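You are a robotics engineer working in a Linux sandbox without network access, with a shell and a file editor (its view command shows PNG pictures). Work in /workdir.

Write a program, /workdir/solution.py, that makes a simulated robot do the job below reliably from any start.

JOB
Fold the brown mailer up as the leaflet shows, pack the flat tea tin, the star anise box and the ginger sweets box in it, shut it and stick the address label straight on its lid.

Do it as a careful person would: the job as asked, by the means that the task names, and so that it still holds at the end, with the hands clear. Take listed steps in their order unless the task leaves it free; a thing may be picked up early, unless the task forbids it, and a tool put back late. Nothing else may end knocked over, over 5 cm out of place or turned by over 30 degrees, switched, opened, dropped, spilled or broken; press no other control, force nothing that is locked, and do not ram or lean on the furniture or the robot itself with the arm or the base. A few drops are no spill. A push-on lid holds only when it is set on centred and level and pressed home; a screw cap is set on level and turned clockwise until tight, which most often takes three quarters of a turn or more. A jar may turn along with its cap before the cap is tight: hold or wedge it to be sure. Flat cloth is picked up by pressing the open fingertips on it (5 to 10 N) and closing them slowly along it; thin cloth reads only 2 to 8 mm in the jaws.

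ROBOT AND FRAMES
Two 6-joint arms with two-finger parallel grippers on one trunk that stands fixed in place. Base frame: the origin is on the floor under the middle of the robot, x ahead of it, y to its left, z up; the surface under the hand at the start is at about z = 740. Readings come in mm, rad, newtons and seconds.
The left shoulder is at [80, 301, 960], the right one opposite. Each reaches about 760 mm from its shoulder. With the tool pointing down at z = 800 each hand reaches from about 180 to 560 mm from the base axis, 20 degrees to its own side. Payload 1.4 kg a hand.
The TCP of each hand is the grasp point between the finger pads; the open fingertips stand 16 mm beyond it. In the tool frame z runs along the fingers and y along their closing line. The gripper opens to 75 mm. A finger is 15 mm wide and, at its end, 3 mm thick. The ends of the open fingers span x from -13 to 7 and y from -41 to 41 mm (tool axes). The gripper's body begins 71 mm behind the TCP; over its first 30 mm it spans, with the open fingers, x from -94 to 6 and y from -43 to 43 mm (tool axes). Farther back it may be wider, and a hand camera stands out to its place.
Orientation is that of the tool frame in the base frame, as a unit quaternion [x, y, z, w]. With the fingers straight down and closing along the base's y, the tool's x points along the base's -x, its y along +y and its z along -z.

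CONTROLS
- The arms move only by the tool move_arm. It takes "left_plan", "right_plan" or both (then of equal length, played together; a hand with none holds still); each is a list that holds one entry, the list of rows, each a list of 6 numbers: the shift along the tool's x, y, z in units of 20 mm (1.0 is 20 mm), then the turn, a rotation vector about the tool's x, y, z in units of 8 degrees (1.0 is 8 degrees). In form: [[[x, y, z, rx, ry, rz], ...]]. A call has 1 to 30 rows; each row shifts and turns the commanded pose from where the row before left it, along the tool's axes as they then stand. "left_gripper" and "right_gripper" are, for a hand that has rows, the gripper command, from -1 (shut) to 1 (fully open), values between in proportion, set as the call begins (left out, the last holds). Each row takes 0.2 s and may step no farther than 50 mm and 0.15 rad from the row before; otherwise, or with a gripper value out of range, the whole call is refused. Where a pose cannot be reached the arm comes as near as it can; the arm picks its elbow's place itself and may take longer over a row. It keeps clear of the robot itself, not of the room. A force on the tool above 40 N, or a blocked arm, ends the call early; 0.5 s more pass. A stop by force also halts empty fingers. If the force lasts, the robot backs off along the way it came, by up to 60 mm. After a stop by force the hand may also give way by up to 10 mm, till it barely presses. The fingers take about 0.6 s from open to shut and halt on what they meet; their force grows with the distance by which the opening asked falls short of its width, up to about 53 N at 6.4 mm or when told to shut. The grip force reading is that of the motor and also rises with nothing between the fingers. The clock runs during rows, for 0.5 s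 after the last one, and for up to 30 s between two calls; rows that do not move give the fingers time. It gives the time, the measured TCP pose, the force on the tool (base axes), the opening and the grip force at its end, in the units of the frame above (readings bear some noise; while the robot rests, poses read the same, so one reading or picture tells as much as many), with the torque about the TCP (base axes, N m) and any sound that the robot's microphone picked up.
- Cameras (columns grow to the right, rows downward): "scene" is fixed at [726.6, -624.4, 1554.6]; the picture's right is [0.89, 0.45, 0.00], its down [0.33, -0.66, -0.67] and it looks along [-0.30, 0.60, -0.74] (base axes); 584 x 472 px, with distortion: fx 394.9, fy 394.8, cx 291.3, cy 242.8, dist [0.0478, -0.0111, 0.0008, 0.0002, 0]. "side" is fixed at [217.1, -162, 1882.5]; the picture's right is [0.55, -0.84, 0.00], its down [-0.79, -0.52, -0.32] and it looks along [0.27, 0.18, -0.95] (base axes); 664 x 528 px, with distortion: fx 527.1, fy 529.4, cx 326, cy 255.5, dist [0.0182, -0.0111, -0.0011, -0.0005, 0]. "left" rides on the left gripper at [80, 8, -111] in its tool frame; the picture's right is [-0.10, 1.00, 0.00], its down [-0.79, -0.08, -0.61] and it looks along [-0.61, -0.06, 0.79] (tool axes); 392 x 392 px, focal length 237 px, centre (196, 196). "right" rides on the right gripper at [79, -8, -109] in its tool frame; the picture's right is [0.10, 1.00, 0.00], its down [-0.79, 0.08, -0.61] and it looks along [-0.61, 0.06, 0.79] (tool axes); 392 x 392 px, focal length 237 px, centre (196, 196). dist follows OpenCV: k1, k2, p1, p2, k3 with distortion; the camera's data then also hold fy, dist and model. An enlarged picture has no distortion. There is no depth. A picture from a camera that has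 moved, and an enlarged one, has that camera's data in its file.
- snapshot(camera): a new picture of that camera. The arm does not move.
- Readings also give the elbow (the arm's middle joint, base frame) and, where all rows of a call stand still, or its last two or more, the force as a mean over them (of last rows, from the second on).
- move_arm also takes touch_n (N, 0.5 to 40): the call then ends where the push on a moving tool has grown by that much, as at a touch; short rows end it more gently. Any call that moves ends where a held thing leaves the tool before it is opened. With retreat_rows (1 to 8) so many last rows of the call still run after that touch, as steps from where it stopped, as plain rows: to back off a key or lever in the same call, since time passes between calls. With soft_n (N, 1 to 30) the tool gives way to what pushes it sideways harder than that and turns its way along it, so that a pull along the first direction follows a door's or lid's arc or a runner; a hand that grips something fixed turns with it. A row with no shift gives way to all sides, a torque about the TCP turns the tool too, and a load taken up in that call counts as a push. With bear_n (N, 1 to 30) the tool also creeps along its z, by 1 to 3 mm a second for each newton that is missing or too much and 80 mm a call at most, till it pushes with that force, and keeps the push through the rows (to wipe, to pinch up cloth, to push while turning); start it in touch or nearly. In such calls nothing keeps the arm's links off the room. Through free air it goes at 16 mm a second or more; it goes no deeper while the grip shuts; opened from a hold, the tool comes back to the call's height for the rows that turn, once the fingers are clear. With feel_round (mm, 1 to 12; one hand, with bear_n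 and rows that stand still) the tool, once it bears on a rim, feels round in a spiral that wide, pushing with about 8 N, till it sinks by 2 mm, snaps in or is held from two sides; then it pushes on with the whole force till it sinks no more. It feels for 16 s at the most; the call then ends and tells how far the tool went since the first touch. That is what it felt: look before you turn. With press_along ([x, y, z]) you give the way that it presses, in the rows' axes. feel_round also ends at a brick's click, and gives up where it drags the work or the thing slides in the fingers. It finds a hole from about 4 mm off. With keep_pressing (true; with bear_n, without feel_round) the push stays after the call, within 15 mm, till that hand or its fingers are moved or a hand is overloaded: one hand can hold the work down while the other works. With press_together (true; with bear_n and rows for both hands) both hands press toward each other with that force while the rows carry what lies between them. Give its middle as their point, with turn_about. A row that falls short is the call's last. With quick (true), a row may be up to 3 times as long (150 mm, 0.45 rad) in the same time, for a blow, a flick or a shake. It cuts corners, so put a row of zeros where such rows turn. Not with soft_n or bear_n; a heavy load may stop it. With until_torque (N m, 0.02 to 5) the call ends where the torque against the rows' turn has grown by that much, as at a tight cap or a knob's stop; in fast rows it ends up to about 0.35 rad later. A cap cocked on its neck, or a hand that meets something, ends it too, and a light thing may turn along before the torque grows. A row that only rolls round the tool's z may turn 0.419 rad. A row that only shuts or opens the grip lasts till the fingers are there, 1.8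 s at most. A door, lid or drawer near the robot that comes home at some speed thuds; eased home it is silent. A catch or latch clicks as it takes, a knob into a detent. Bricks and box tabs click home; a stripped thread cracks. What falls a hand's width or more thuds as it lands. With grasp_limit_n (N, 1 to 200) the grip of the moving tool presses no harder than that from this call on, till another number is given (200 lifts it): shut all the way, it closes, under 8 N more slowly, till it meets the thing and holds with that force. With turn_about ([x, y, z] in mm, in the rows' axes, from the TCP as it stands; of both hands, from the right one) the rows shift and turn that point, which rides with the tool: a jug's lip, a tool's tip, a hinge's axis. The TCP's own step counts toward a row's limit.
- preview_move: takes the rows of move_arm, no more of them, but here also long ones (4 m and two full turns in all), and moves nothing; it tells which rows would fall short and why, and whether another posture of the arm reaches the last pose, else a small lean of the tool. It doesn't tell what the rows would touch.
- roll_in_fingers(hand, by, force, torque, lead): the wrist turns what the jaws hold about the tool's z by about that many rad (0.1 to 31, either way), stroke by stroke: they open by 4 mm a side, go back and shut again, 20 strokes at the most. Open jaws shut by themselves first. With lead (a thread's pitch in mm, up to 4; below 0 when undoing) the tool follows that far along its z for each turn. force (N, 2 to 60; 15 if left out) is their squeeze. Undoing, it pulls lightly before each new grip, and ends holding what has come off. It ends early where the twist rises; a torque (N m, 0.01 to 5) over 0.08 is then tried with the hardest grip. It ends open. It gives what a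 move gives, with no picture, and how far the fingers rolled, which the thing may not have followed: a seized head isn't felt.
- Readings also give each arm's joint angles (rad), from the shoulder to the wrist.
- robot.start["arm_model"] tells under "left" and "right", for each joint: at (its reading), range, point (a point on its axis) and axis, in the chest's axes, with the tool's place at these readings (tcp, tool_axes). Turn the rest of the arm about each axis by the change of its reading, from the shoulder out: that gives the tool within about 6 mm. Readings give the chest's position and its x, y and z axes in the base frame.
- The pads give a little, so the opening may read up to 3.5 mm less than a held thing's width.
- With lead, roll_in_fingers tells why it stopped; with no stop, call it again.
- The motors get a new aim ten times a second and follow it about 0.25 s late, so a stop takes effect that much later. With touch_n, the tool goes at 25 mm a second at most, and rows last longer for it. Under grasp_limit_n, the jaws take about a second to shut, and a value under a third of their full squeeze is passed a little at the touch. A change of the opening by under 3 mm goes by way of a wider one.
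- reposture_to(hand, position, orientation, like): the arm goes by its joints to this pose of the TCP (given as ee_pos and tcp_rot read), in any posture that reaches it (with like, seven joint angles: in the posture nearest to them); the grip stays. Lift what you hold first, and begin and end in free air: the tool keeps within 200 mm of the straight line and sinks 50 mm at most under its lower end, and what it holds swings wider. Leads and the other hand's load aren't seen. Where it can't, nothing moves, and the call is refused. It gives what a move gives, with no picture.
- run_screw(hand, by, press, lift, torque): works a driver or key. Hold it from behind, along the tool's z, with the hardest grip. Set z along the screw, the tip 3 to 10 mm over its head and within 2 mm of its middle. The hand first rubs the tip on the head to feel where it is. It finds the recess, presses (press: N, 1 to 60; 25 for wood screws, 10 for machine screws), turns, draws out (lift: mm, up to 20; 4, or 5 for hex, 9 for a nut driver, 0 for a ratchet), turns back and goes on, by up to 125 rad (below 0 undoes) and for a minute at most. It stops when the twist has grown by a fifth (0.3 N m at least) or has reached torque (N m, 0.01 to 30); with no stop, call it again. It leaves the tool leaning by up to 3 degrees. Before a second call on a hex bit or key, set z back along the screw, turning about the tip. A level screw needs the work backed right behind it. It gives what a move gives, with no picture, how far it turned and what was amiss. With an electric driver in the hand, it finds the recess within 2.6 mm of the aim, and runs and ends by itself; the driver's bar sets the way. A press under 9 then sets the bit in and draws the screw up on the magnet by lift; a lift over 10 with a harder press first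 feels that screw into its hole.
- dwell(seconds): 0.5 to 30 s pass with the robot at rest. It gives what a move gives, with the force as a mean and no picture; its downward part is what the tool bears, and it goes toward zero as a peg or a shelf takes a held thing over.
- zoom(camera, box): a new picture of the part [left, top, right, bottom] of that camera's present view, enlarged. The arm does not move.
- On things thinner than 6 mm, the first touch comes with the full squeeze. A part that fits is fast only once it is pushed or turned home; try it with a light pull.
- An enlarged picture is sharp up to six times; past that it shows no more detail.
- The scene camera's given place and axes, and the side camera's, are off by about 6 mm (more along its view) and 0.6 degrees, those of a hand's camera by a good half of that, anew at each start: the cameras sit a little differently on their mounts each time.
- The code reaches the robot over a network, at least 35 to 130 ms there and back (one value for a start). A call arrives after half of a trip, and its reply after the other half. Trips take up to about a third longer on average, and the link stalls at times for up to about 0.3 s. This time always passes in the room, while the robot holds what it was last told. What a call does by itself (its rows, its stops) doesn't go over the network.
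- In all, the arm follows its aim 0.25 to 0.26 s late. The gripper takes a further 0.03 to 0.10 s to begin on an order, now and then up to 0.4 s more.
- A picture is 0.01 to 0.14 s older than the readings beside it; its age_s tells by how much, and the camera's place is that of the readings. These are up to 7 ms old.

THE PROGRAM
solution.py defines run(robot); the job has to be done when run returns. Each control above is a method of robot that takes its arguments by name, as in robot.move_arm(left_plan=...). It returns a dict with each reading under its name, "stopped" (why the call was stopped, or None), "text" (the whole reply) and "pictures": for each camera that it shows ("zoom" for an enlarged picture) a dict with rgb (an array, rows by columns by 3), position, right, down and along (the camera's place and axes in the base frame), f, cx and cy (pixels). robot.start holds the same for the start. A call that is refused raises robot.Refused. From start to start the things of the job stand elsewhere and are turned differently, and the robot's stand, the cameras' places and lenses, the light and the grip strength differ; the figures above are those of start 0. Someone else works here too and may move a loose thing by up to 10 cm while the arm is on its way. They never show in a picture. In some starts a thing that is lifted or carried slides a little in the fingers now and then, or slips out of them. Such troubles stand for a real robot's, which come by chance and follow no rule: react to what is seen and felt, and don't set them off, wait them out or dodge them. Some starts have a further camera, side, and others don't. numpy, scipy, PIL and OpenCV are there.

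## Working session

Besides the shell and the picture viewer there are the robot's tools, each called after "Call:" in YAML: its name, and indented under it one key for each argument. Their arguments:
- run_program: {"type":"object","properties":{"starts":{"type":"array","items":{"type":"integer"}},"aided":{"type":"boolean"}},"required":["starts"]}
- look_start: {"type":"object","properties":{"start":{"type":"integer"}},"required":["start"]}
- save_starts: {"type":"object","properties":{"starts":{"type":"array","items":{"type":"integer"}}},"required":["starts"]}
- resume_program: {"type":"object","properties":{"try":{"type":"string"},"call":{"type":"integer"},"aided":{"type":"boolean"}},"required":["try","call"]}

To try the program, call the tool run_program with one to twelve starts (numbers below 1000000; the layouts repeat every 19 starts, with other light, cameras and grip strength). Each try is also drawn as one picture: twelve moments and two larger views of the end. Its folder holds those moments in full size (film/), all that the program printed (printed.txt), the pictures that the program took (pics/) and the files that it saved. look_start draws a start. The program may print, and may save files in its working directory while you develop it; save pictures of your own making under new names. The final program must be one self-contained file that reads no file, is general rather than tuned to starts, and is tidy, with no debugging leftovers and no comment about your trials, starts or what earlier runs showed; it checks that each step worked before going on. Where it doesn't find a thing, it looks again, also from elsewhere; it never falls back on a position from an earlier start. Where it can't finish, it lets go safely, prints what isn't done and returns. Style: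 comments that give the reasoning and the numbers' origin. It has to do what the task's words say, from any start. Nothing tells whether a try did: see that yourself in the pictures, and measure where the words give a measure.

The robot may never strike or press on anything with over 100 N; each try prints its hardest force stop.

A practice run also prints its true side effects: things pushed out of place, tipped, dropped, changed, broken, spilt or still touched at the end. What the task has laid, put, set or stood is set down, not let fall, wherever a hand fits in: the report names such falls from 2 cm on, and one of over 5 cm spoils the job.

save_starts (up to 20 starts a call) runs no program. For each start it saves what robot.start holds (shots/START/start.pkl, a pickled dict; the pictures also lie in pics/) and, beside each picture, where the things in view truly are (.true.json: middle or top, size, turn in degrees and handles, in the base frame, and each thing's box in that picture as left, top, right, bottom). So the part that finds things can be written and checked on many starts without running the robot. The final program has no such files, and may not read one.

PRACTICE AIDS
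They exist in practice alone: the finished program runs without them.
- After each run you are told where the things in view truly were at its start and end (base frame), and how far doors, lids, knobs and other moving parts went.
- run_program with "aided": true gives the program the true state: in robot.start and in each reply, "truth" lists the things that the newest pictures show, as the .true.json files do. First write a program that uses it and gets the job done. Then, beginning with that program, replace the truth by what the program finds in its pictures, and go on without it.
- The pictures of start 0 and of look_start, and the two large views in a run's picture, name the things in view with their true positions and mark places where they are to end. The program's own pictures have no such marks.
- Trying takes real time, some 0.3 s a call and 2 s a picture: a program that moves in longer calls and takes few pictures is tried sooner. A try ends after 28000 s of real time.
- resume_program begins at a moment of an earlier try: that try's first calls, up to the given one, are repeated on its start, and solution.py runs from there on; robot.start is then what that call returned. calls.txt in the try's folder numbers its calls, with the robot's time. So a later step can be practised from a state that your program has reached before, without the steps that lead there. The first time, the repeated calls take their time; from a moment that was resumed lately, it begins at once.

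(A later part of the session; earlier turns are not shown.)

```bash
cd /workdir; cat src/50_rig.py src/55_sight.py
```

```text
# ---------------------------------------------------------------- moving

class Trouble(Exception):
    """A step did not come off."""


SIDES = ("left", "right")
OTHER = {"left": "right", "right": "left"}
SIGN = {"left": -1, "right": 1}


def hand(tip, pointing, edge, opening=0.0, finger=0):
    """The tool pose with the fingertips (or finger +1 or -1 alone) at tip, and the fingers' straight edge toward edge."""
    z = unit(pointing)
    x = unit(edge - z * np.dot(edge, z))
    axes = np.c_[x, np.cross(z, x), z]
    return pose(np.asarray(tip, float) - axes @ (TIP + finger * opening / 2 * Y), axes)


class Rig:
    """Both arms, moved in true poses."""

    def __init__(self, robot):
        self.robot = robot
        self.arms = {side: Arm(side, robot.start) for side in SIDES}
        self.random = np.random.default_rng(0)
        self.heard = ""
        self.holding, self.farthest, self.locked, self.carrying = {}, {}, {}, None
        # What is known of the room: the mailer's place and crease angles, and the poses of the other things.
        self.place, self.angles, self.things, self.label_waits = None, {}, {}, True

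    def loose_things(self):
        found = {name: obstacle(name, T) for name, T in self.things.items()}
        if "feeder" in found and self.label_waits:
            found["label"] = obstacle("label", self.things["feeder"])
        return found

    def obstacles(self, side, place=None, angles=None, alone=False):
        found, other = {**FURNITURE, **self.loose_things()}, self.arms[OTHER[side]]
        if not alone:
            found["arm"] = Balls(*arm_balls(other.side, other.pose, other.opening))
        if self.place is not None:
            found.update(panel_prisms(self.place if place is None else place, angles or self.angles))
        return found

    def call(self, control, **arguments):
        reply = getattr(self.robot, control)(**arguments)
        for arm in self.arms.values():
            arm.take(reply)
        self.heard += reply["text"]
        return reply

    def move(self, paths, step=20.0, swing=7.0, openings=None, **options):
        """Take each hand in paths through its true poses, all in step. Tells whether they ran to the end."""
        paths = {side: [self.arms[side].goal] + list(path) for side, path in paths.items()}
        aims = {side: [] for side in paths}
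        for k in range(1, max(map(len, paths.values()))):
            legs = {side: (path[min(k, len(path)) - 1], path[min(k, len(path) - 1)]) for side, path in paths.items()}
            n = int(np.ceil(max(max(np.divide(gap(*leg), (step, swing))) for leg in legs.values()) + 1e-6))
            for side, leg in legs.items():
                aims[side] += [self.arms[side].read_of(blend(*leg, (i + 1) / n)) for i in range(n)]
        for first in range(0, len(aims[side]), 30):
            arguments = dict(options)
            for side in paths:
                poses = [self.arms[side].aim] + aims[side][first:first + 30]
                steps = [inverse(A) @ B for A, B in zip(poses, poses[1:])]
                arguments[side + "_plan"] = [[np.r_[D[:3, 3] / 20, np.degrees(rotvec(D)) / 8].tolist() for D in steps]]
                if side in (openings or {}):
                    arguments[side + "_gripper"] = float(np.clip(openings[side] / 37.5 - 1, -1, 1))
            reply = self.call("move_arm", **arguments)
            cut_short = bool(reply["stopped"]) or "out of reach" in reply["text"]
            for side in paths:
                self.arms[side].aim = self.arms[side].read if cut_short else aims[side][first:first + 30][-1]
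                self.arms[side].astray |= "out of reach" in reply["text"]
            if reply["stopped"] and len(paths) == 1:
                # A stop also makes the other hand's measured pose its commanded one, so its hold has to be renewed.
                other = self.arms[OTHER[side]]
                goal, other.aim = other.goal, other.read
                if other.side in self.holding and f"({other.side} hand)" not in reply["text"]:
                    self.go(other.side, goal)
            if cut_short:
                return False
        return True

    def go(self, side, *poses, opening=None, **options):
        return self.move({side: poses}, openings=None if opening is None else {side: opening}, **options)

    def set_opening(self, side, opening, **options):
        self.go(side, self.arms[side].goal, opening=opening, **options)

    def route(self, side, start, end, opening, margin=12.0, avoid={}):
        """Tool poses that lead from start to end clear of all obstacles; None if none is found.

        It tries the straight way in joint angles, then grows a tree from either end (RRT-connect).
        """
        arm, obstacles = self.arms[side], {**self.obstacles(side), **avoid}
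        base = arm.base(arm.terms)

        def tool(q):
            return base @ linkage(side, q)[0]

        ends = [joints_for(side, inverse(base) @ T)[0] for T in (start, end)]
        low = np.minimum.reduce([JOINT_LOW + 0.07 + [0, 0, 0.45, 0, 0, 0], *ends])
        high = np.maximum.reduce([JOINT_HIGH - 0.07, *ends])
        # About how far the hand goes for one rad of each joint.
        lever = np.array([400, 400, 350, 230, 170, 90])
        # An end may lie nearer to things than the margin; the way has to draw clear from there.
        at_ends = np.minimum(clearance(arm, tool(np.array(ends)), opening, obstacles), margin) - 0.5

        def free(a, b):
            q = np.linspace(a, b, int(np.linalg.norm((b - a) * lever) / 8) + 2)
            needed = (at_ends + 0.12 * np.linalg.norm((q[:, None] - ends) * lever, axis=2)).min(1)
            return (clearance(arm, tool(q), opening, obstacles) >= np.minimum(needed, margin)).all()

        way = ends if free(*ends) else None
        trees = [([q], [None]) for q in ends]
        for k in range(2500):
            if way:
                break
            middle = ends[0] + self.random.uniform() * (ends[1] - ends[0])
            sample = np.clip(middle + self.random.normal(0, [.25, .3, .35, .45, .45, .5]) - [0, .2, 0, 0, 0, 0], low, high)
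            nodes, parents = trees[k % 2]
            near = int(np.argmin(np.linalg.norm((np.array(nodes) - sample) * lever, axis=1)))
            stride = self.random.uniform(20, 140) / np.linalg.norm((sample - nodes[near]) * lever)
            q = nodes[near] + (sample - nodes[near]) * min(1.0, stride)
            if not free(nodes[near], q):
                continue
            nodes.append(q)
            parents.append(near)
            far = int(np.argmin(np.linalg.norm((np.array(trees[1 - k % 2][0]) - q) * lever, axis=1)))
            if free(q, trees[1 - k % 2][0][far]):
                halves = []
                for (nodes, parents), i in zip(trees, (far, -1) if k % 2 else (-1, far)):
                    halves.append([])
                    while i is not None:
                        halves[-1].append(nodes[i])
                        i = parents[i]
                way = halves[0][::-1] + halves[1]
        if not way:
            return None

        def spaced(way):
            return [way[0]] + [q for a, b in zip(way, way[1:])
                               for q in np.linspace(a, b, int(np.linalg.norm((b - a) * lever) / 32) + 2)[1:]]

        for _ in range(2 * (len(way) > 2)):
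            dense, way = spaced(way)[::-1], [way[-1]]
            while len(dense) > 1:
                reach = next((i for i in range(len(dense) - 1, 1, -1) if free(dense[0], dense[i])), 1)
                way.append(dense[reach])
                dense = dense[reach:]
        return [tool(q) for q in spaced(way)[1:]]

    def travel(self, side, end, opening=None, margin=12.0, avoid={}):
        arm = self.arms[side]
        if arm.joints(end)[1] < 0:
            raise Trouble(f"the {side} hand can't reach {end[:3, 3].round()}")
        for _ in range(3):
            way = self.route(side, arm.goal, end, max(arm.opening, opening or 0), margin, avoid)
            if way is None:
                margin /= 2
            elif self.go(side, *way, opening=opening, step=42.0, swing=8.2):
                break
        else:
            raise Trouble(f"the {side} hand found no way to {end[:3, 3].round()}")
        if arm.astray or gap(arm.read, arm.aim)[0] > 6:
            note("resync", side)
            self.call("reposture_to", hand=side, position=arm.aim[:3, 3].tolist(),
                      orientation=Rotation.from_matrix(arm.aim[:3, :3]).as_quat().tolist())
            arm.astray = False

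    def let_go(self, side):
        """Undo a hold, which is noted as the opening that frees it and the shifts that lead away from it."""
        if side in self.holding:
            T, (opening, shifts) = self.arms[side].pose, self.holding.pop(side)
            if opening:
                self.go(side, T, opening=opening, grasp_limit_n=200)
            self.go(side, *pose(shifts) @ T, step=14)

    def bent(self, **angles):
        """A state of the mailer: its place and its crease angles."""
        return self.place, {**self.angles, **angles}

    def checked(self, side, costs, what):
        note("plan", side, what, np.round(costs, 1))
        if max(costs) > 30:
            raise Trouble(f"the {side} hand has no room to {what}")

    def best(self, side, ways, opening, what, touching=(), extra=0.0, states=None):
        """Of several ways (runs of poses, one for each state), the one with the most room."""
        ways = np.array(ways)
        states, openings = states or ways.shape[1] * [self.bent()], np.broadcast_to(opening, ways.shape[1])
        costs = np.array([strain(self.arms[side], ways[:, k], openings[k], self.obstacles(side, *state), touching)
                          for k, state in enumerate(states)])
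        best = np.argmin(costs.max(0) + costs.mean(0) + extra)
        note("path", ways[best], side, states, costs[:, best], openings[np.argmax(costs[:, best])])
        self.checked(side, costs[:, best], what)
        return list(ways[best])


# ---------------------------------------------------------------- looking round

# Where the mailer is folded, its front toward the robot: both wrists have the most room there.
WORK_PLACE = level_pose(412, 105, TABLE_Z, -81)
# Where it is packed and shut: turned a little farther, so that the left hand reaches over the open lid.
PACK_PLACE = level_pose(399, 105, TABLE_Z, -73)
# Where a free hand keeps its camera: near the body and high up, out of the other hand's way.
PERCH = {"left": np.array([215.0, 370.0, 1040.0]), "right": np.array([215.0, -170.0, 1040.0])}
# The part of the table that is searched for each thing, and the turns that it may have.
HAUNTS = {"blank": ((260, -300), (640, 420)), "feeder": ((220, -560), (680, -80), (-180, 0)),
          "leaflet": ((500, -620), (860, -60), (-135, -45)), **{name: ((200, -60), (830, 700)) for name in GOODS}}
TABLE_GRID = np.array([(x, y, TABLE_Z) for x in range(150, 1100, 10) for y in range(-800, 1000, 10)])
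CARD_RGB = np.array([160.0, 128.0, 90.0])


class Scout(Rig):
    def __init__(self, robot):
        super().__init__(robot)
        # For each fixed camera a first view, whose pose is put right later; for each camera the gains that undo its cast.
        self.fixed = {name: View(picture) for name, picture in robot.start.get("pictures", {}).items() if name in ("scene", "side")}
        self.gains = {}
        self.table_seen = np.zeros((0, 3))

    def masked(self, view):
        for side, arm in self.arms.items():
            view.hide(*arm_balls(side, arm.pose, arm.opening))
        return view

    def hand_view(self, side):
        view = View(self.robot.snapshot(camera=side)["pictures"][side], self.gains.get(side, 1.0))
        view.camera = self.arms[side].camera()
        return self.masked(view)

    def fixed_view(self, name, middle=None, radius=300.0):
        """A fixed camera's whole picture, or the part round a point enlarged."""
        first = self.fixed[name]
        size = first.size
        half = size if middle is None else first.K[0, 0] * radius / np.linalg.norm(middle - first.camera[:3, 3]) * size / size[0]
        if half[0] > 0.45 * size[0]:
            picture = self.robot.snapshot(camera=name)["pictures"][name]
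        else:
            at = np.clip(first.project(middle), half + 1, size - half - 1)
            picture = self.robot.zoom(camera=name, box=np.r_[at - half, at + half].tolist())["pictures"]["zoom"]
        view = View(picture, self.gains.get(name, 1.0))
        view.camera = first.camera @ inverse(first.given) @ view.given
        return self.masked(view)

    def aim_camera(self, side, target, spot=None):
        """Bring a hand's camera to about this spot, with the target just clear of the shut fingers in its picture."""
        arm, spot = self.arms[side], PERCH[side] if spot is None else spot
        shifts = np.array([(x, y, z) for x in (-40, 0, 40, 80) for y in (-90, -45, 0, 45, 90) for z in (-50, 0, 50)])
        poses = []
        for camera in spot + shifts:
            ahead = unit(target - camera)
            T = hand((0, 0, 0), ahead, -toward(heading(ahead))) @ turn(Y, 19)
            poses.append([pose(camera - (T @ arm.mount)[:3, 3]) @ T])
        T, = self.best(side, poses, 0, "look", extra=np.sum((shifts / 130) ** 2, 1))
        if not within(T, arm.goal, 15, 4) or arm.opening > 3:
            self.travel(side, T, opening=0)

    def watch(self, side, target, spot=None):
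        self.aim_camera(side, target, spot)
        return self.hand_view(side)

    def park(self, *sides):
        for side in sides:
            self.let_go(side)
            self.aim_camera(side, apply(WORK_PLACE if self.place is None else self.place, (0, 35, 45)))

    def look(self, expected={}, lying="floor", busy=None):
        """Bring the mailer's place and angles up to date. The last step should have left the expected angles."""
        guess = spot_of(self.place @ folded(self.angles)[lying])
        self.angles = {**self.angles, **expected}
        self.place = laid(guess, self.angles, lying)
        free = [side for side in SIDES if side not in (*self.holding, busy)]
        self.park(*free)
        views = [self.hand_view(side) for side in free]
        views += [self.fixed_view(name, apply(self.place, (0, 50, 60)), 290) for name in self.fixed if name in self.gains]
        for attempt in range(4):
            if attempt > 1:
                views += [self.watch(side, self.place[:3, 3], PERCH[side] + (0, 300 * attempt - 750, 60)) for side in free]
            spot, angles, share = track(views, guess, self.angles, lying, expected, attempt > 0)
            note("tracked", views, spot, angles, share, lying, expected, guess)
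            if share > 0.42:
                self.place, self.angles = laid(spot, angles, lying), {**angles, **self.locked}
                return
        raise Trouble("the mailer is lost from sight")

    def stayed(self, mm, degrees, busy=None):
        """Look at the mailer, and tell whether it is still about where it was."""
        before = self.place
        self.look(busy=busy)
        return within(before, self.place, mm, degrees)

    def balance(self, name, view):
        spots = apply(self.place, [(*spot, CARD) for spot in PRESS_SPOTS])
        pixels = view.project(spots)[None]
        on_card = view.tones_at(pixels)[1] > 0.3
        if on_card.sum() > 20:
            self.gains[name] = self.gains.get(name, 1.0) * CARD_RGB / np.percentile(view.sample(pixels)[on_card], 70, axis=0)

    def find_blank(self):
        """Find the flat blank, and correct the fixed cameras by it. All later poses are reckoned from this place."""
        for attempt in range(3):
            views = [self.fixed_view(name) for name in self.fixed]
            views += [self.hand_view(side) for side in SIDES if attempt == 2]
            self.place, shares = LOOKS["blank"].seek(views, *HAUNTS["blank"])
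            note("blank", shares * 100)
            if shares.max() > 0.25:
                break
            self.place = None
            for side, s in SIGN.items():
                self.aim_camera(side, WORK_PLACE[:3, 3], PERCH[side] - (1 - attempt) * s * 200 * Y)
        else:
            raise Trouble("the flat mailer is not to be seen")
        self.angles = dict.fromkeys(list(PANELS)[1:], 0.0)
        for name, first in self.fixed.items():
            view = self.fixed_view(name, apply(self.place, 80 * Y))
            fit = camera_from_blank(view, inverse(self.blank_in(view)) @ view.camera, (10, 5, 3, 2))
            if fit:
                view.camera = self.place @ fit[0]
                first.camera = view.camera @ inverse(view.given) @ first.given
                self.balance(name, view)
                note("fixed", name, np.array(gap(first.camera, first.given)))

    def blank_in(self, view):
        """Where a camera that is some degrees off sees the blank."""
        spot, yaw = self.place[:2, 3], heading(self.place[:3, 0])
        return LOOKS["blank"].seek([view], spot - 88, spot + 88, (yaw - 14, yaw + 15))[0]

    def calibrate(self, side, low, high, count):
        """Learn the arm's errors from pictures of the flat blank, taken in postures that differ as much as may be."""
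        arm, place, known = self.arms[side], self.place, len(self.arms[side].sightings)
        edge = apply(place, BLANK_EDGE[0][::4])
        poses = pose(self.random.uniform(low, high, (12000, 3)), self.random.choice(STANCES[STANCES[:, 2, 2] < -0.3], 12000))

        def shows_blank(T):
            # The lower half of the picture is filled by the gripper.
            local = apply(inverse(T @ arm.mount), edge)
            slopes = local[:, :2] / np.maximum(local[:, 2:], 1)
            slopes = slopes[(abs(slopes - (0, -0.38)) < (0.76, 0.39)).all(1)]
            return len(slopes) >= 33 and np.linalg.eigvalsh(np.cov(slopes.T))[0] >= 0.175 ** 2

        poses = np.array([T for T in poses[joints_for(side, poses)[1] > 8] if shows_blank(T)]).reshape(-1, 4, 4)[:800]
        stations = poses[clearance(arm, poses, 75, self.obstacles(side)) > 28][:200]
        if len(stations) < count:
            raise Trouble(f"the {side} hand can't get a view of the blank")
        postures = joints_for(side, stations)[0] * [2.5, 1.5, 1, 1, 1.5, 1]
        chosen = [int(np.argmax(stations[:, 2, 3]))]
        while len(chosen) < count + 4:
            chosen.append(int(np.argmax(np.linalg.norm(postures[:, None] - postures[chosen], axis=2).min(1))))
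        order, rest = chosen[:1], chosen[1:count]
        while rest:
            order.append(min(rest, key=lambda i: abs(postures[i] - postures[order[-1]]).max()))
            rest.remove(order[-1])
        for i in order + chosen[count:]:
            way = self.route(side, arm.goal, stations[i], 75, margin=25)
            if way is None or not self.go(side, *way, way[-1], opening=75, step=42.0, swing=8.2):
                continue
            view = self.hand_view(side)
            seen_at = self.blank_in(view) if len(arm.sightings) < 5 else place
            fit = camera_from_blank(view, inverse(seen_at) @ view.camera, (18, 12, 6, 3, 2))
            if fit:
                view.camera = place @ fit[0]
                note("learn", side, gap(view.camera, arm.camera()), arm.learn(view.camera, fit[1]))
                if side not in self.gains:
                    self.balance(side, view)
            if len(arm.sightings) == known + count:
                return
        raise Trouble(f"the {side} hand's camera can't make out the blank")

    def centre_frame(self):
        """The fixed cameras misplace the blank by up to 30 mm, so both arms seem shifted by as much. Shift all back."""
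        shift = np.mean([arm.terms[18:20] for arm in self.arms.values()], 0)
        back = pose((*-shift, 0))
        for arm in self.arms.values():
            arm.terms[18:20] -= shift
        for view in self.fixed.values():
            view.camera = back @ view.camera
        self.place, self.table_seen = back @ self.place, apply(back, self.table_seen)
        self.things = {name: back @ T for name, T in self.things.items()}

    def survey(self, side, names):
        """Find these things on one hand's half of the table, from more and more places till all are seen."""
        s, missing = -SIGN[side], list(names)
        views = [self.fixed_view(name) for name in self.fixed if name in self.gains]
        for y, near, far in ((320, (370, 390), (620, 300)), (150, (340, 260), (600, 140)), (480, (360, 560), (600, 520))):
            views += [self.watch(side, np.array([x, s * aim, TABLE_Z]), np.array([190, s * y, 1080])) for x, aim in (near, far)]
            for name in list(missing):
                T, shares = LOOKS[name].seek(views, *HAUNTS[name])
                note("found", name, T, shares)
                if shares.max() > (0.17 if name == "leaflet" else 0.4):
                    self.things[name] = T
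                    missing.remove(name)
            for view in views[-2:]:
                light, warmth, _ = view.tones_at(view.project(TABLE_GRID).reshape(95, -1, 2))
                blue = ndimage.binary_opening((warmth < -0.03) & (light > 4.2), np.ones((5, 5)))
                self.table_seen = np.r_[self.table_seen, TABLE_GRID[blue.ravel()]]
            note("views", "survey", views)
            if not missing:
                return
        if missing != ["leaflet"]:
            raise Trouble("not to be seen: the " + ", the ".join(missing))

    def on_table(self, points):
        """The table top is convex, so it covers the hull of all that was seen of it."""
        return Prism(np.eye(4), self.table_seen[:, :2], 0, 2000).distance(points) < 0
```

```bash
cd /workdir; cat src/60_hands.py src/65_goods.py
```

```text
# ---------------------------------------------------------------- what the hands do to the card

def springs_back_to(angle):
    """Where a crease comes to rest after it was held at this angle for CREEP seconds; its first 12 degrees are elastic."""
    return 0.66 * (angle - 12)


CREEP = 8.0
OUTER, INNER = -1, 1


def touch_poses(frame, panel, spot, face, gap=0.0):
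    """For each stance, the pose at which the shut fingers touch one face of a panel, their tips over spot.

    Where the fingers cross the panel's edge and touch with their side, the tips stand off the face; that costs.
    """
    prism = Prism(np.eye(4), PANELS[panel][3], 0, CARD)
    skin = (FINGER_SKIN - TIP) @ np.swapaxes(frame[:3, :3].T @ STANCES, 1, 2)
    over = ((skin[..., :2] + spot) @ prism.normals.T - prism.offsets).max(2) < 0
    heights = np.where(over, -face * skin[..., 2], -9)
    stand_off, contact = heights.max(1), skin[np.arange(len(skin)), heights.argmax(1)]
    tips = apply(frame, (*spot, CARD / 2) + np.outer(face * (CARD / 2 + stand_off + gap), Z))
    sunk = np.maximum(TABLE_Z - tips[:, 2] - (STANCES[:, 2] @ (FINGER_SKIN - TIP).T).min(1), 0)
    cost = (stand_off / 16) ** 2 + np.sum((contact[:, :2] / 45) ** 2, 1) + (sunk / 2) ** 2
    return pose(tips + np.outer(sunk, Z) - STANCES @ TIP, STANCES), cost


def drawn_back(T, distance):
    """Along the middle of the fingers' taper, so that they stay within the room they took up."""
    return T @ pose(distance * unit((-0.36, 0, -1)))


def cheapest_way(costs):
    """One stance for each station, such that their costs and the turning between them are least."""
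    total, came_from = costs[0], []
    for cost in costs[1:]:
        ways = total[NEIGHBOURS] + 0.12 * (APART > 0) + (APART / 40) ** 2
        came_from.append(NEIGHBOURS[np.arange(len(total)), ways.argmin(1)])
        total = ways.min(1) + cost
    way = [int(total.argmin())]
    for links in came_from[::-1]:
        way.append(links[way[-1]])
    return way[::-1]


class Hands(Scout):
    def press_pose(self, side, panel, spots, states=(), lean=35.0):
        """Where to press a panel on the table, leaning away from the other hand and clear of the mailer in all states."""
        frame = self.place @ folded(self.angles)[panel]
        poses, cost = map(np.concatenate, zip(*[touch_poses(frame, panel, spot, INNER) for spot in spots]))
        wish = toward(-100 if side == "right" else 100, 90 - lean)
        cost += 6 * (1 - poses[:, :3, :3] @ unit((-0.36, 0, -1)) @ wish)
        worst = np.zeros(len(cost))
        for k, state in enumerate([(self.place, self.angles), *states[::-2]]):
            keep = np.argsort(cost + worst)[:500 if k > 1 else 2500]
            poses, cost = poses[keep], cost[keep]
            worst = np.maximum(worst[keep], strain(self.arms[side], poses, 0, self.obstacles(side, *state), (panel, "table")))
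        best = np.argmin(cost + worst)
        self.checked(side, [(cost + worst)[best]], f"hold the {panel} down")
        return poses[best]

    def hold(self, side, panel, spots, states=(), force=15.0, lean=35.0):
        self.let_go(side)
        self.press(side, self.press_pose(side, panel, spots, states, lean), force)

    def press(self, side, T, force):
        self.travel(side, self.clear_of(side, T), opening=0)
        self.go(side, pose(4 * Z) @ T, T, pressing(side, T, -force * Z), step=7, swing=3)
        self.holding[side] = 0, [0 * Z, 4 * Z, (self.clear_of(side, T) - T)[:3, 3]]

    def stroke(self, side, spots, states, face=OUTER, start=None):
        """A pose for each state (place, angles) at which the shut fingers touch the card at that state's spot."""
        stations = []
        for k, (spot, (place, angles)) in enumerate(zip(spots, states)):
            panel = panel_at(spot)
            poses, cost = touch_poses(place @ folded(angles)[panel], panel, spot, face, gap=0 if k else 3.0)
            cost[cost < 9] += strain(self.arms[side], poses[cost < 9], 0, self.obstacles(side, place, angles), (panel, "table"))
            cost[cost >= 9] *= 1.5
            cost[cost < 9] += np.maximum(12 - self.room_behind(side, poses[cost < 9]), 0) / 3
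            stations.append((poses, cost))
        if start is not None:
            stations[0] = np.tile(start, (len(STANCES), 1, 1)), 30 * np.sum((STANCES - start[:3, :3]) ** 2, (1, 2))
        way = cheapest_way([cost for _, cost in stations])
        path = [poses[i] for (poses, _), i in zip(stations, way)]
        note("path", path, side, states, [cost[i] for (_, cost), i in zip(stations, way)])
        self.checked(side, [cost[i] for (_, cost), i in zip(stations, way)], f"fold the {panel}")
        return path

    def room_behind(self, side, poses):
        """How near the arm comes to the loose things when it draws back from these poses."""
        middles, radii = arm_balls(side, drawn_back(poses, 25), 0)
        return np.min([(o.distance(middles) - radii).min(-1) for o in self.loose_things().values()], 0)

    def approach(self, side, T):
        self.travel(side, self.clear_of(side, T), opening=0)
        self.go(side, T, step=8)

    def clear_of(self, side, T):
        return next((A for A in (drawn_back(T, d) for d in (25, 18, 12, 6)) if self.arms[side].joints(A)[1] > 2), T)

    def sweep(self, side, spots, states, push, back_to=0, face=OUTER, wait=CREEP, start=None):
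        """Push the card through its states, wait, and ease it back to the state back_to.

        The last of the spots holds for all further states; push is the force needed at first and at the end.
        """
        spots = spots + spots[-1:] * len(states)
        path = self.stroke(side, spots, states, face, start)
        if start is None:
            self.approach(side, path[0])
        note("under", side)
        aims = [pressing(side, T, -face * force * (place @ folded(angles)[panel_at(spot)])[:3, 2])
                for T, spot, (place, angles), force in zip(path, spots, states, np.linspace(*push, len(path)))]
        if not self.go(side, *aims[1:], step=10, swing=5):
            # Something is in the way: go back from where the hand was stopped.
            path, back_to, wait = path[:1 + np.argmin([gap(T, self.arms[side].pose)[0] for T in path])], 0, 0
        note("swept", side)
        if wait:
            self.call("dwell", seconds=wait)
        self.go(side, *path[back_to:][::-1], self.clear_of(side, path[back_to]), step=16)

    def pry_wing(self, side, s, overtravel):
        """Lift a wing off the table by the friction of one fingertip against its cut edge, till the crease takes a set."""
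        def path(skew, dip, finger, press):
            pointing = toward(90 + s * 90 + skew, -dip)
            edge = finger * np.cross(pointing, Z)
            arc = [(8, 76), (-0.4, 70)] + [(a, 60.3 - press * (1 - a / 110)) for a in range(0, 46, 5)]
            return [self.place @ hand((s * (81.4 + r * np.cos(np.radians(a))), 197, 1 + r * np.sin(np.radians(a))),
                                      pointing, edge, 24, finger) for a, r in arc]

        obstacles = self.obstacles(side)
        choices = [(skew, dip, finger) for skew in range(-30, 31, 6) for dip in (30, 35, 40) for finger in (1, -1)]
        costs = [strain(self.arms[side], np.array(path(*c, overtravel))[::2], 24, obstacles, obstacles).max()
                 + (c[0] / 22) ** 2 + ((c[1] - 33) / 9) ** 2 for c in choices]
        self.checked(side, [min(costs)], "lift a wing")
        note("pry", choices[int(np.argmin(costs))])
        way = path(*choices[int(np.argmin(costs))], overtravel)
        self.travel(side, way[0], opening=24)
        self.go(side, way[1], way[2], step=4)
        note("push", side)
        self.go(side, *way[3:], *6 * way[-1:], step=6)
        note("up", side)
        self.go(side, way[-1] @ pose(-35 * Z), step=12)

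    def drag(self, goal):
        """One stroke of sliding the flat blank to a place, under the fingertips of both hands."""
        tracks, ends, aims, places = {}, {}, {}, [blend(self.place, goal, t) for t in np.linspace(0, 1, 11)]
        for side, s in SIGN.items():
            wish = apply(inverse(places[5]), (410, min(goal[1, 3], 110) - s * 125, TABLE_Z))[:2]
            # Pressing down farther than 460 mm from its base, the arm is nearly straight and can't push on.
            far = np.max([np.linalg.norm(PRESS_SPOTS - apply(inverse(place), ARM_BASE[side])[:2], axis=1) for place in places], 0)
            spot = PRESS_SPOTS[np.argmin(np.linalg.norm(PRESS_SPOTS - wish, axis=1) + 2 * np.maximum(far - 460, 0))]
            tracks[side] = np.array([apply(place, (*spot, CARD + 1)) for place in places])
        # The blank pivots about the finger that moves less. That one presses lightly, or it would brake the turn.
        lengths = {side: np.linalg.norm(tips[-1] - tips[0]) + 1 for side, tips in tracks.items()}
        loads = {side: 4 + 9 * (lengths[side] / max(lengths.values())) ** 2 for side in SIDES}
        for side, tips in tracks.items():
            # A fingertip that runs ahead of its wrist digs in and jams, so the wrist leads a little.
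            ahead = unit(tips[-1] - tips[0] + 1e-3 * X)
            T = self.best(side, pose(tips[::5] - (STANCES @ TIP)[:, None], STANCES[:, None]), 0, "slide the blank", [*PANELS, "table"],
                          30 * STANCES @ unit(WRIST_TO_TCP + TIP) @ unit(Z + 0.1 * ahead), [(place, self.angles) for place in places[::5]])[0]
            self.press(side, T, loads[side])
            ends[side] = pose(tips[1:] - tips[0]) @ self.arms[side].pose
            aims[side] = [pressing(side, T, loads[side] * (ahead / 3 - Z)) for T in ends[side]]
        unhindered = self.move(aims, step=12)
        # The soft wrists trail behind: make up for that, then take the side load off again.
        for _ in range(3):
            lags = {side: (apply(ends[side][-1], TIP) - apply(arm.pose, TIP)) * (1, 1, 0) for side, arm in self.arms.items()}
            note("lag", lags)
            if unhindered and max(map(np.linalg.norm, lags.values())) > 3:
                unhindered = self.move({side: [pose(lags[side]) @ arm.goal] for side, arm in self.arms.items()}, step=6)
        self.move({side: [pressing(side, arm.pose, -loads[side] * Z)] for side, arm in self.arms.items()})
        for side in SIDES:
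            self.let_go(side)
        self.place = goal
        self.look()


# ---------------------------------------------------------------- the goods

# The fingers' taper keeps them from the side walls, so two goods lie side by side and the third goes on top of them.
PACKED = {"flat tea tin": (29, 0, CARD), "star anise box": (-32, 0, CARD), "ginger sweets box": (-3, 0, CARD + 17)}


def good_grasp(tilt, cant):
    """Across the width, leaning by tilt toward the camera's side, the lowest fingertip corner 2.5 mm over the base."""
    height = 2.5 + 5 * abs(np.sin(np.radians(tilt))) + 33 * abs(np.sin(np.radians(cant)))
    return pose(height * Z) @ turn(Y, cant) @ hand((0, 0, 0), toward(90, tilt - 90), -Y)


GRASPS, GRASP_COSTS = map(np.array, zip(*[(turn(Z, end) @ good_grasp(tilt, cant), abs(cant) / 3)
                                          for tilt in (-30, -15, 0, 15, 27, 33, 45) for cant in (0, -5, 5) for end in (0, 180)]))


def lengthwise(spot):
    """A good's pose at this spot with its length toward the left arm, which is the easiest to grasp."""
    return level_pose(*spot, heading(spot - ARM_BASE["left"]) + 90)


class Packer(Hands):
    """The goods lie on the left, so the left hand deals with them."""

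    def grasp_costs(self, name, T, slack):
        obstacles = self.obstacles("left")
        obstacles.pop(name, None)
        arm = self.arms["left"]
        # A closer look may show the good to lie a little farther out.
        farther = pose(18 * toward(heading(T[:3, 3] - ARM_BASE["left"]))) @ T
        out_of_reach = (arm.joints(pose(50 * Z) @ T @ GRASPS)[1] < 2) | (arm.joints(farther @ GRASPS)[0][:, 2] < ELBOW_CRANK + 0.2)
        return strain(arm, T @ GRASPS, GOODS[name][0] + slack, obstacles, ["table", "floor"]) + 99 * out_of_reach

    def spot_good(self, name, near, reach):
        """Look for a good with the left hand's camera from where that is. Tells whether it is there."""
        view = self.hand_view("left")
        for wall in ("front", "left wall", "right wall", "back") if self.locked else ():
            frame = self.place @ folded(self.angles)[wall]
            # A wall that shows its outer face hides part of the box, and its rim would pass for the good's edge.
            if apply(inverse(frame), view.camera[:3, 3])[2] < 0 and self.in_box(near):
                view.hide_behind(apply(frame, [(*corner, CARD) for corner in PANELS[wall][3]]))
        T, shares = LOOKS[name].seek([view], near[:2, 3] - reach, near[:2, 3] + reach, z=near[2, 3])
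        note("found", name, T, shares)
        found = shares[0] > (0.2 if self.in_box(T) else 0.35)
        if found:
            self.things[name] = T @ turn(Z, 180 * (gap(T, near)[1] > 90))
        return found

    def draw_near(self, name):
        """Slide a good within reach under the fingertips. Pressed at its near end, it trails lengthwise."""
        side, T, base = "left", self.things[name], ARM_BASE["left"] + TABLE_Z * Z
        obstacles = [o for other, o in self.obstacles(side).items() if other not in (name, "table")]
        shifts = np.array([d * toward(a) for d in range(40, 241, 40) for a in range(0, 360, 12)])
        track = T[:3, 3] + np.linspace(0.2, 1, 9)[:, None, None] * shifts
        crowded = np.maximum(58 - np.min([o.distance(track) for o in obstacles], 0), 0)
        costs = ((np.linalg.norm(track[-1] - base, axis=1) - 450) / 60) ** 2 + np.linalg.norm(shifts, axis=1) / 200
        costs += np.mean(crowded ** 2, 0) / 20 + 9 * ~self.on_table(track[-1])
        shift = shifts[min(np.argsort(costs)[:25], key=lambda i: costs[i] + self.grasp_costs(name, lengthwise(track[-1, i]), 18).min())]
        inset = GOODS[name] / 2 - 9
        tip = apply(T, (*np.clip(T[:3, :3].T @ shift, -inset, inset)[:2], GOODS[name][2]))
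        # Only the pads' ends grip well enough, and they touch only where the fingers dip by over 45 degrees.
        steep = STANCES[STANCES[:, 2, 2] < -0.75]
        steep = np.r_[steep, [hand(tip, toward(a, -49), edge)[:3, :3] for a in range(-40, 41, 10) for edge in (Y, -Y)]]
        ways = np.stack([pose(tip + v - steep @ TIP, steep) for v in (25 * Z, 0 * Z, shift, shift + 25 * Z)], 1)
        way = self.best(side, ways, 0, "reach the " + name, [name, "table"], 2 * steep[:, 2] @ unit((0.36, 0, 1)))
        self.travel(side, way[0], opening=0)
        self.go(side, way[1], pressing(side, way[1], -9 * Z), step=6)
        self.go(side, *(pressing(side, T, 5 * unit(shift) - 10 * Z) for T in way[1:3]), way[2], way[3], step=10, swing=3)
        self.things[name] = pose(shift) @ T
        self.find_again(name, pose(shift / 2) @ T)

    def take(self, name, goals):
        """Grasp a good such that it can be set down at one of these poses. Returns that pose and the grasp."""
        side, width = "left", GOODS[name][0]
        goals = np.array([goal @ turn(Z, end) for goal in goals for end in (0, 180)])
        at_goals = np.array([self.grasp_costs(name, goal, 6) for goal in goals]) + GRASP_COSTS
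        self.checked(side, [at_goals.min()], f"set the {name} down")
        for _ in range(7):
            T = self.things[name]
            costs = at_goals + self.grasp_costs(name, T, 18)
            if costs.min() > at_goals.min() + 5 and not self.in_box(T):
                self.draw_near(name)
                continue
            i, j = np.unravel_index(costs.argmin(), costs.shape)
            self.travel(side, pose(50 * Z) @ T @ GRASPS[j], opening=75)
            if not self.spot_good(name, T, 110) or not within(T, self.things[name], 30, 30):
                self.find_again(name, T)
            elif within(T, self.things[name], 8, 8):
                grasp = self.things[name] @ GRASPS[j]
                self.go(side, pose(25 * Z) @ grasp, grasp, opening=width + 18, step=10)
                self.set_opening(side, 0, grasp_limit_n=30)
                self.go(side, pose(25 * Z) @ grasp, step=10)
                note("gripped", side)
                if self.holds(name):
                    return goals[i], GRASPS[j]
                self.go(side, pose(50 * Z) @ grasp, opening=75, grasp_limit_n=200)
        raise Trouble(f"the {name} could not be picked up")

    def holds(self, name):
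        return -5 < self.arms["left"].opening - GOODS[name][0] < 3

    def in_box(self, T):
        return bool(self.locked) and all(abs(spot_of(inverse(self.place) @ T)[:2]) < (80, 50))

    def transfer(self, name, goals, rise):
        """Take a good to whichever of these poses suits the arm best, coming down on it from rise mm above."""
        side = "left"
        for _ in range(6):
            goal, grasp = self.take(name, goals)
            del self.things[name]
            self.carrying = side
            self.go(side, pose(20 * Z) @ self.arms[side].goal)
            while self.holds(name):
                self.travel(side, pose(rise * Z) @ goal @ grasp, margin=30)
                before = self.place
                if self.in_box(goal):
                    self.look(busy=side)
                goal, *goals = self.place @ inverse(before) @ np.array([goal, *goals])
                if within(before, self.place, 6, 3):
                    break
            if self.holds(name):
                self.go(side, *(pose(z * Z) @ goal @ grasp for z in (rise, 10, 4, -1)), step=14)
                self.set_opening(side, GOODS[name][0] + 7, grasp_limit_n=200)
                note("set", side)
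                self.go(side, pose(rise * Z) @ goal @ grasp)
            self.carrying = None
            if not self.spot_good(name, goal, 54):
                self.find_again(name, goal)
            T = self.things[name]
            # A good that lies askew in the box is left there if the fingers have no room round it.
            if within(T, goal, 11, 14) or self.in_box(T) and self.grasp_costs(name, T, 18).min() > 5:
                return
        raise Trouble(f"the {name} did not get to its place")

    def find_again(self, name, near):
        """Look for a good from high above where it should be, and then all over the table."""
        if self.in_box(near):
            self.aim_camera("left", self.place[:3, 3], apply(self.place, (-30, -80, 290)))
            found = any(self.spot_good(name, self.place @ pose(z * Z), 70) for z in (CARD + 17, CARD))
        else:
            self.aim_camera("left", near[:3, 3], near[:3, 3] + 280 * Z + 0.4 * (ARM_BASE["left"] - near[:3, 3]) * (1, 1, 0))
            found = self.spot_good(name, near, 160)
        if not found:
            self.survey("left", [name])

    def crowding(self, points):
        """By how many mm the feeder and the leaflet come too near to these points."""
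        return sum(max(22 - obstacle(name, T).distance(points).min(), 0) for name, T in self.things.items() if name not in GOODS)

    def slide_plan(self, goal):
        """The places through which the flat blank is slid to a goal, and the points that its edge passes."""
        middle = pose(65 * Y)
        start, end = self.place @ middle, goal @ middle
        fewest = 1 + int(max(np.divide(gap(start, end), (130, 40))))
        plans = []
        for n, x, y, delay in itertools.product(range(fewest, fewest + 3), (-30, 0, 30), (-40, 0, 40, 80), (1, 0.7, 1.4)):
            stops = [pose(blend(start, end, t)[:3, 3] + np.array([x, y, 0]) * (0 < t < 1), blend(start, end, t ** delay)[:3, :3])
                     @ inverse(middle) for t in np.linspace(0, 1, n + 1)]
            legs = list(zip(stops, stops[1:]))
            swept = np.concatenate([apply(blend(*leg, u), BLANK_EDGE[0][::5]) for leg in legs for u in (0.25, 0.5, 0.75, 1)])
            cost = n + np.hypot(x, y) / 100 + sum(max(*np.divide(gap(*leg), (150, 42)), 1) - 1 for leg in legs) * 8
            plans.append((cost + self.crowding(swept) / 4, stops[1:], swept))
        return min(plans, key=lambda plan: plan[0])[1:]

    def clear_table(self, swept, goal):
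        """Set aside the goods that the blank would run into, that would hinder a hand, or that are hard to reach."""
        passing, lying = cKDTree(swept), cKDTree(apply(goal, BLANK_EDGE[0]))
        base = ARM_BASE["left"] + TABLE_Z * Z

        def leeway(spots):
            return np.minimum(passing.query(spots)[0] - 62, lying.query(spots)[0] - 100)

        grid = np.array([(x, y, TABLE_Z) for x in range(280, 620, 20) for y in range(380, 700, 20)])
        free = (abs(np.linalg.norm(grid - base, axis=1) - 435) < 125) & (leeway(grid) > 8)
        grid = grid[free & np.all([self.on_table(grid + 45 * toward(a)) for a in range(0, 360, 45)], 0)]
        for name in sorted(GOODS, key=lambda name: np.linalg.norm(self.things[name][:3, 3] - base)):
            T = self.things[name]
            if leeway(T[:3, 3]) < 0 or np.linalg.norm(T[:3, 3] - base) > 590 or self.grasp_costs(name, T, 18).min() > 3:
                apart = cKDTree([self.things[other][:3, 3] for other in GOODS if other != name]).query(grid)[0]
                spots = grid[np.argsort(grid[:, 1] + 0.3 * grid[:, 0] + 20 * np.maximum(108 - apart, 0))[:4]]
                self.transfer(name, [lengthwise(spot) for spot in spots], 50)

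    def lay_out(self):
        """Bring the blank to the work place, far enough out for a hand to get between the slab and its front edge."""
        goal = min((pose((14, y, 0)) @ WORK_PLACE for y in range(-15, 50, 8)), key=lambda T: self.crowding(apply(T, BLANK_EDGE[0])))
        for attempt in range(14):
            stops, swept = self.slide_plan(goal)
            self.clear_table(swept, goal)
            if within(self.place, goal, max(9, 1.3 * attempt), max(4, 0.6 * attempt)):
                return
            for stop in stops:
                self.drag(stop)
                if not within(self.place, stop, 30, 12):
                    break
        raise Trouble("the blank did not slide to the work place")
```

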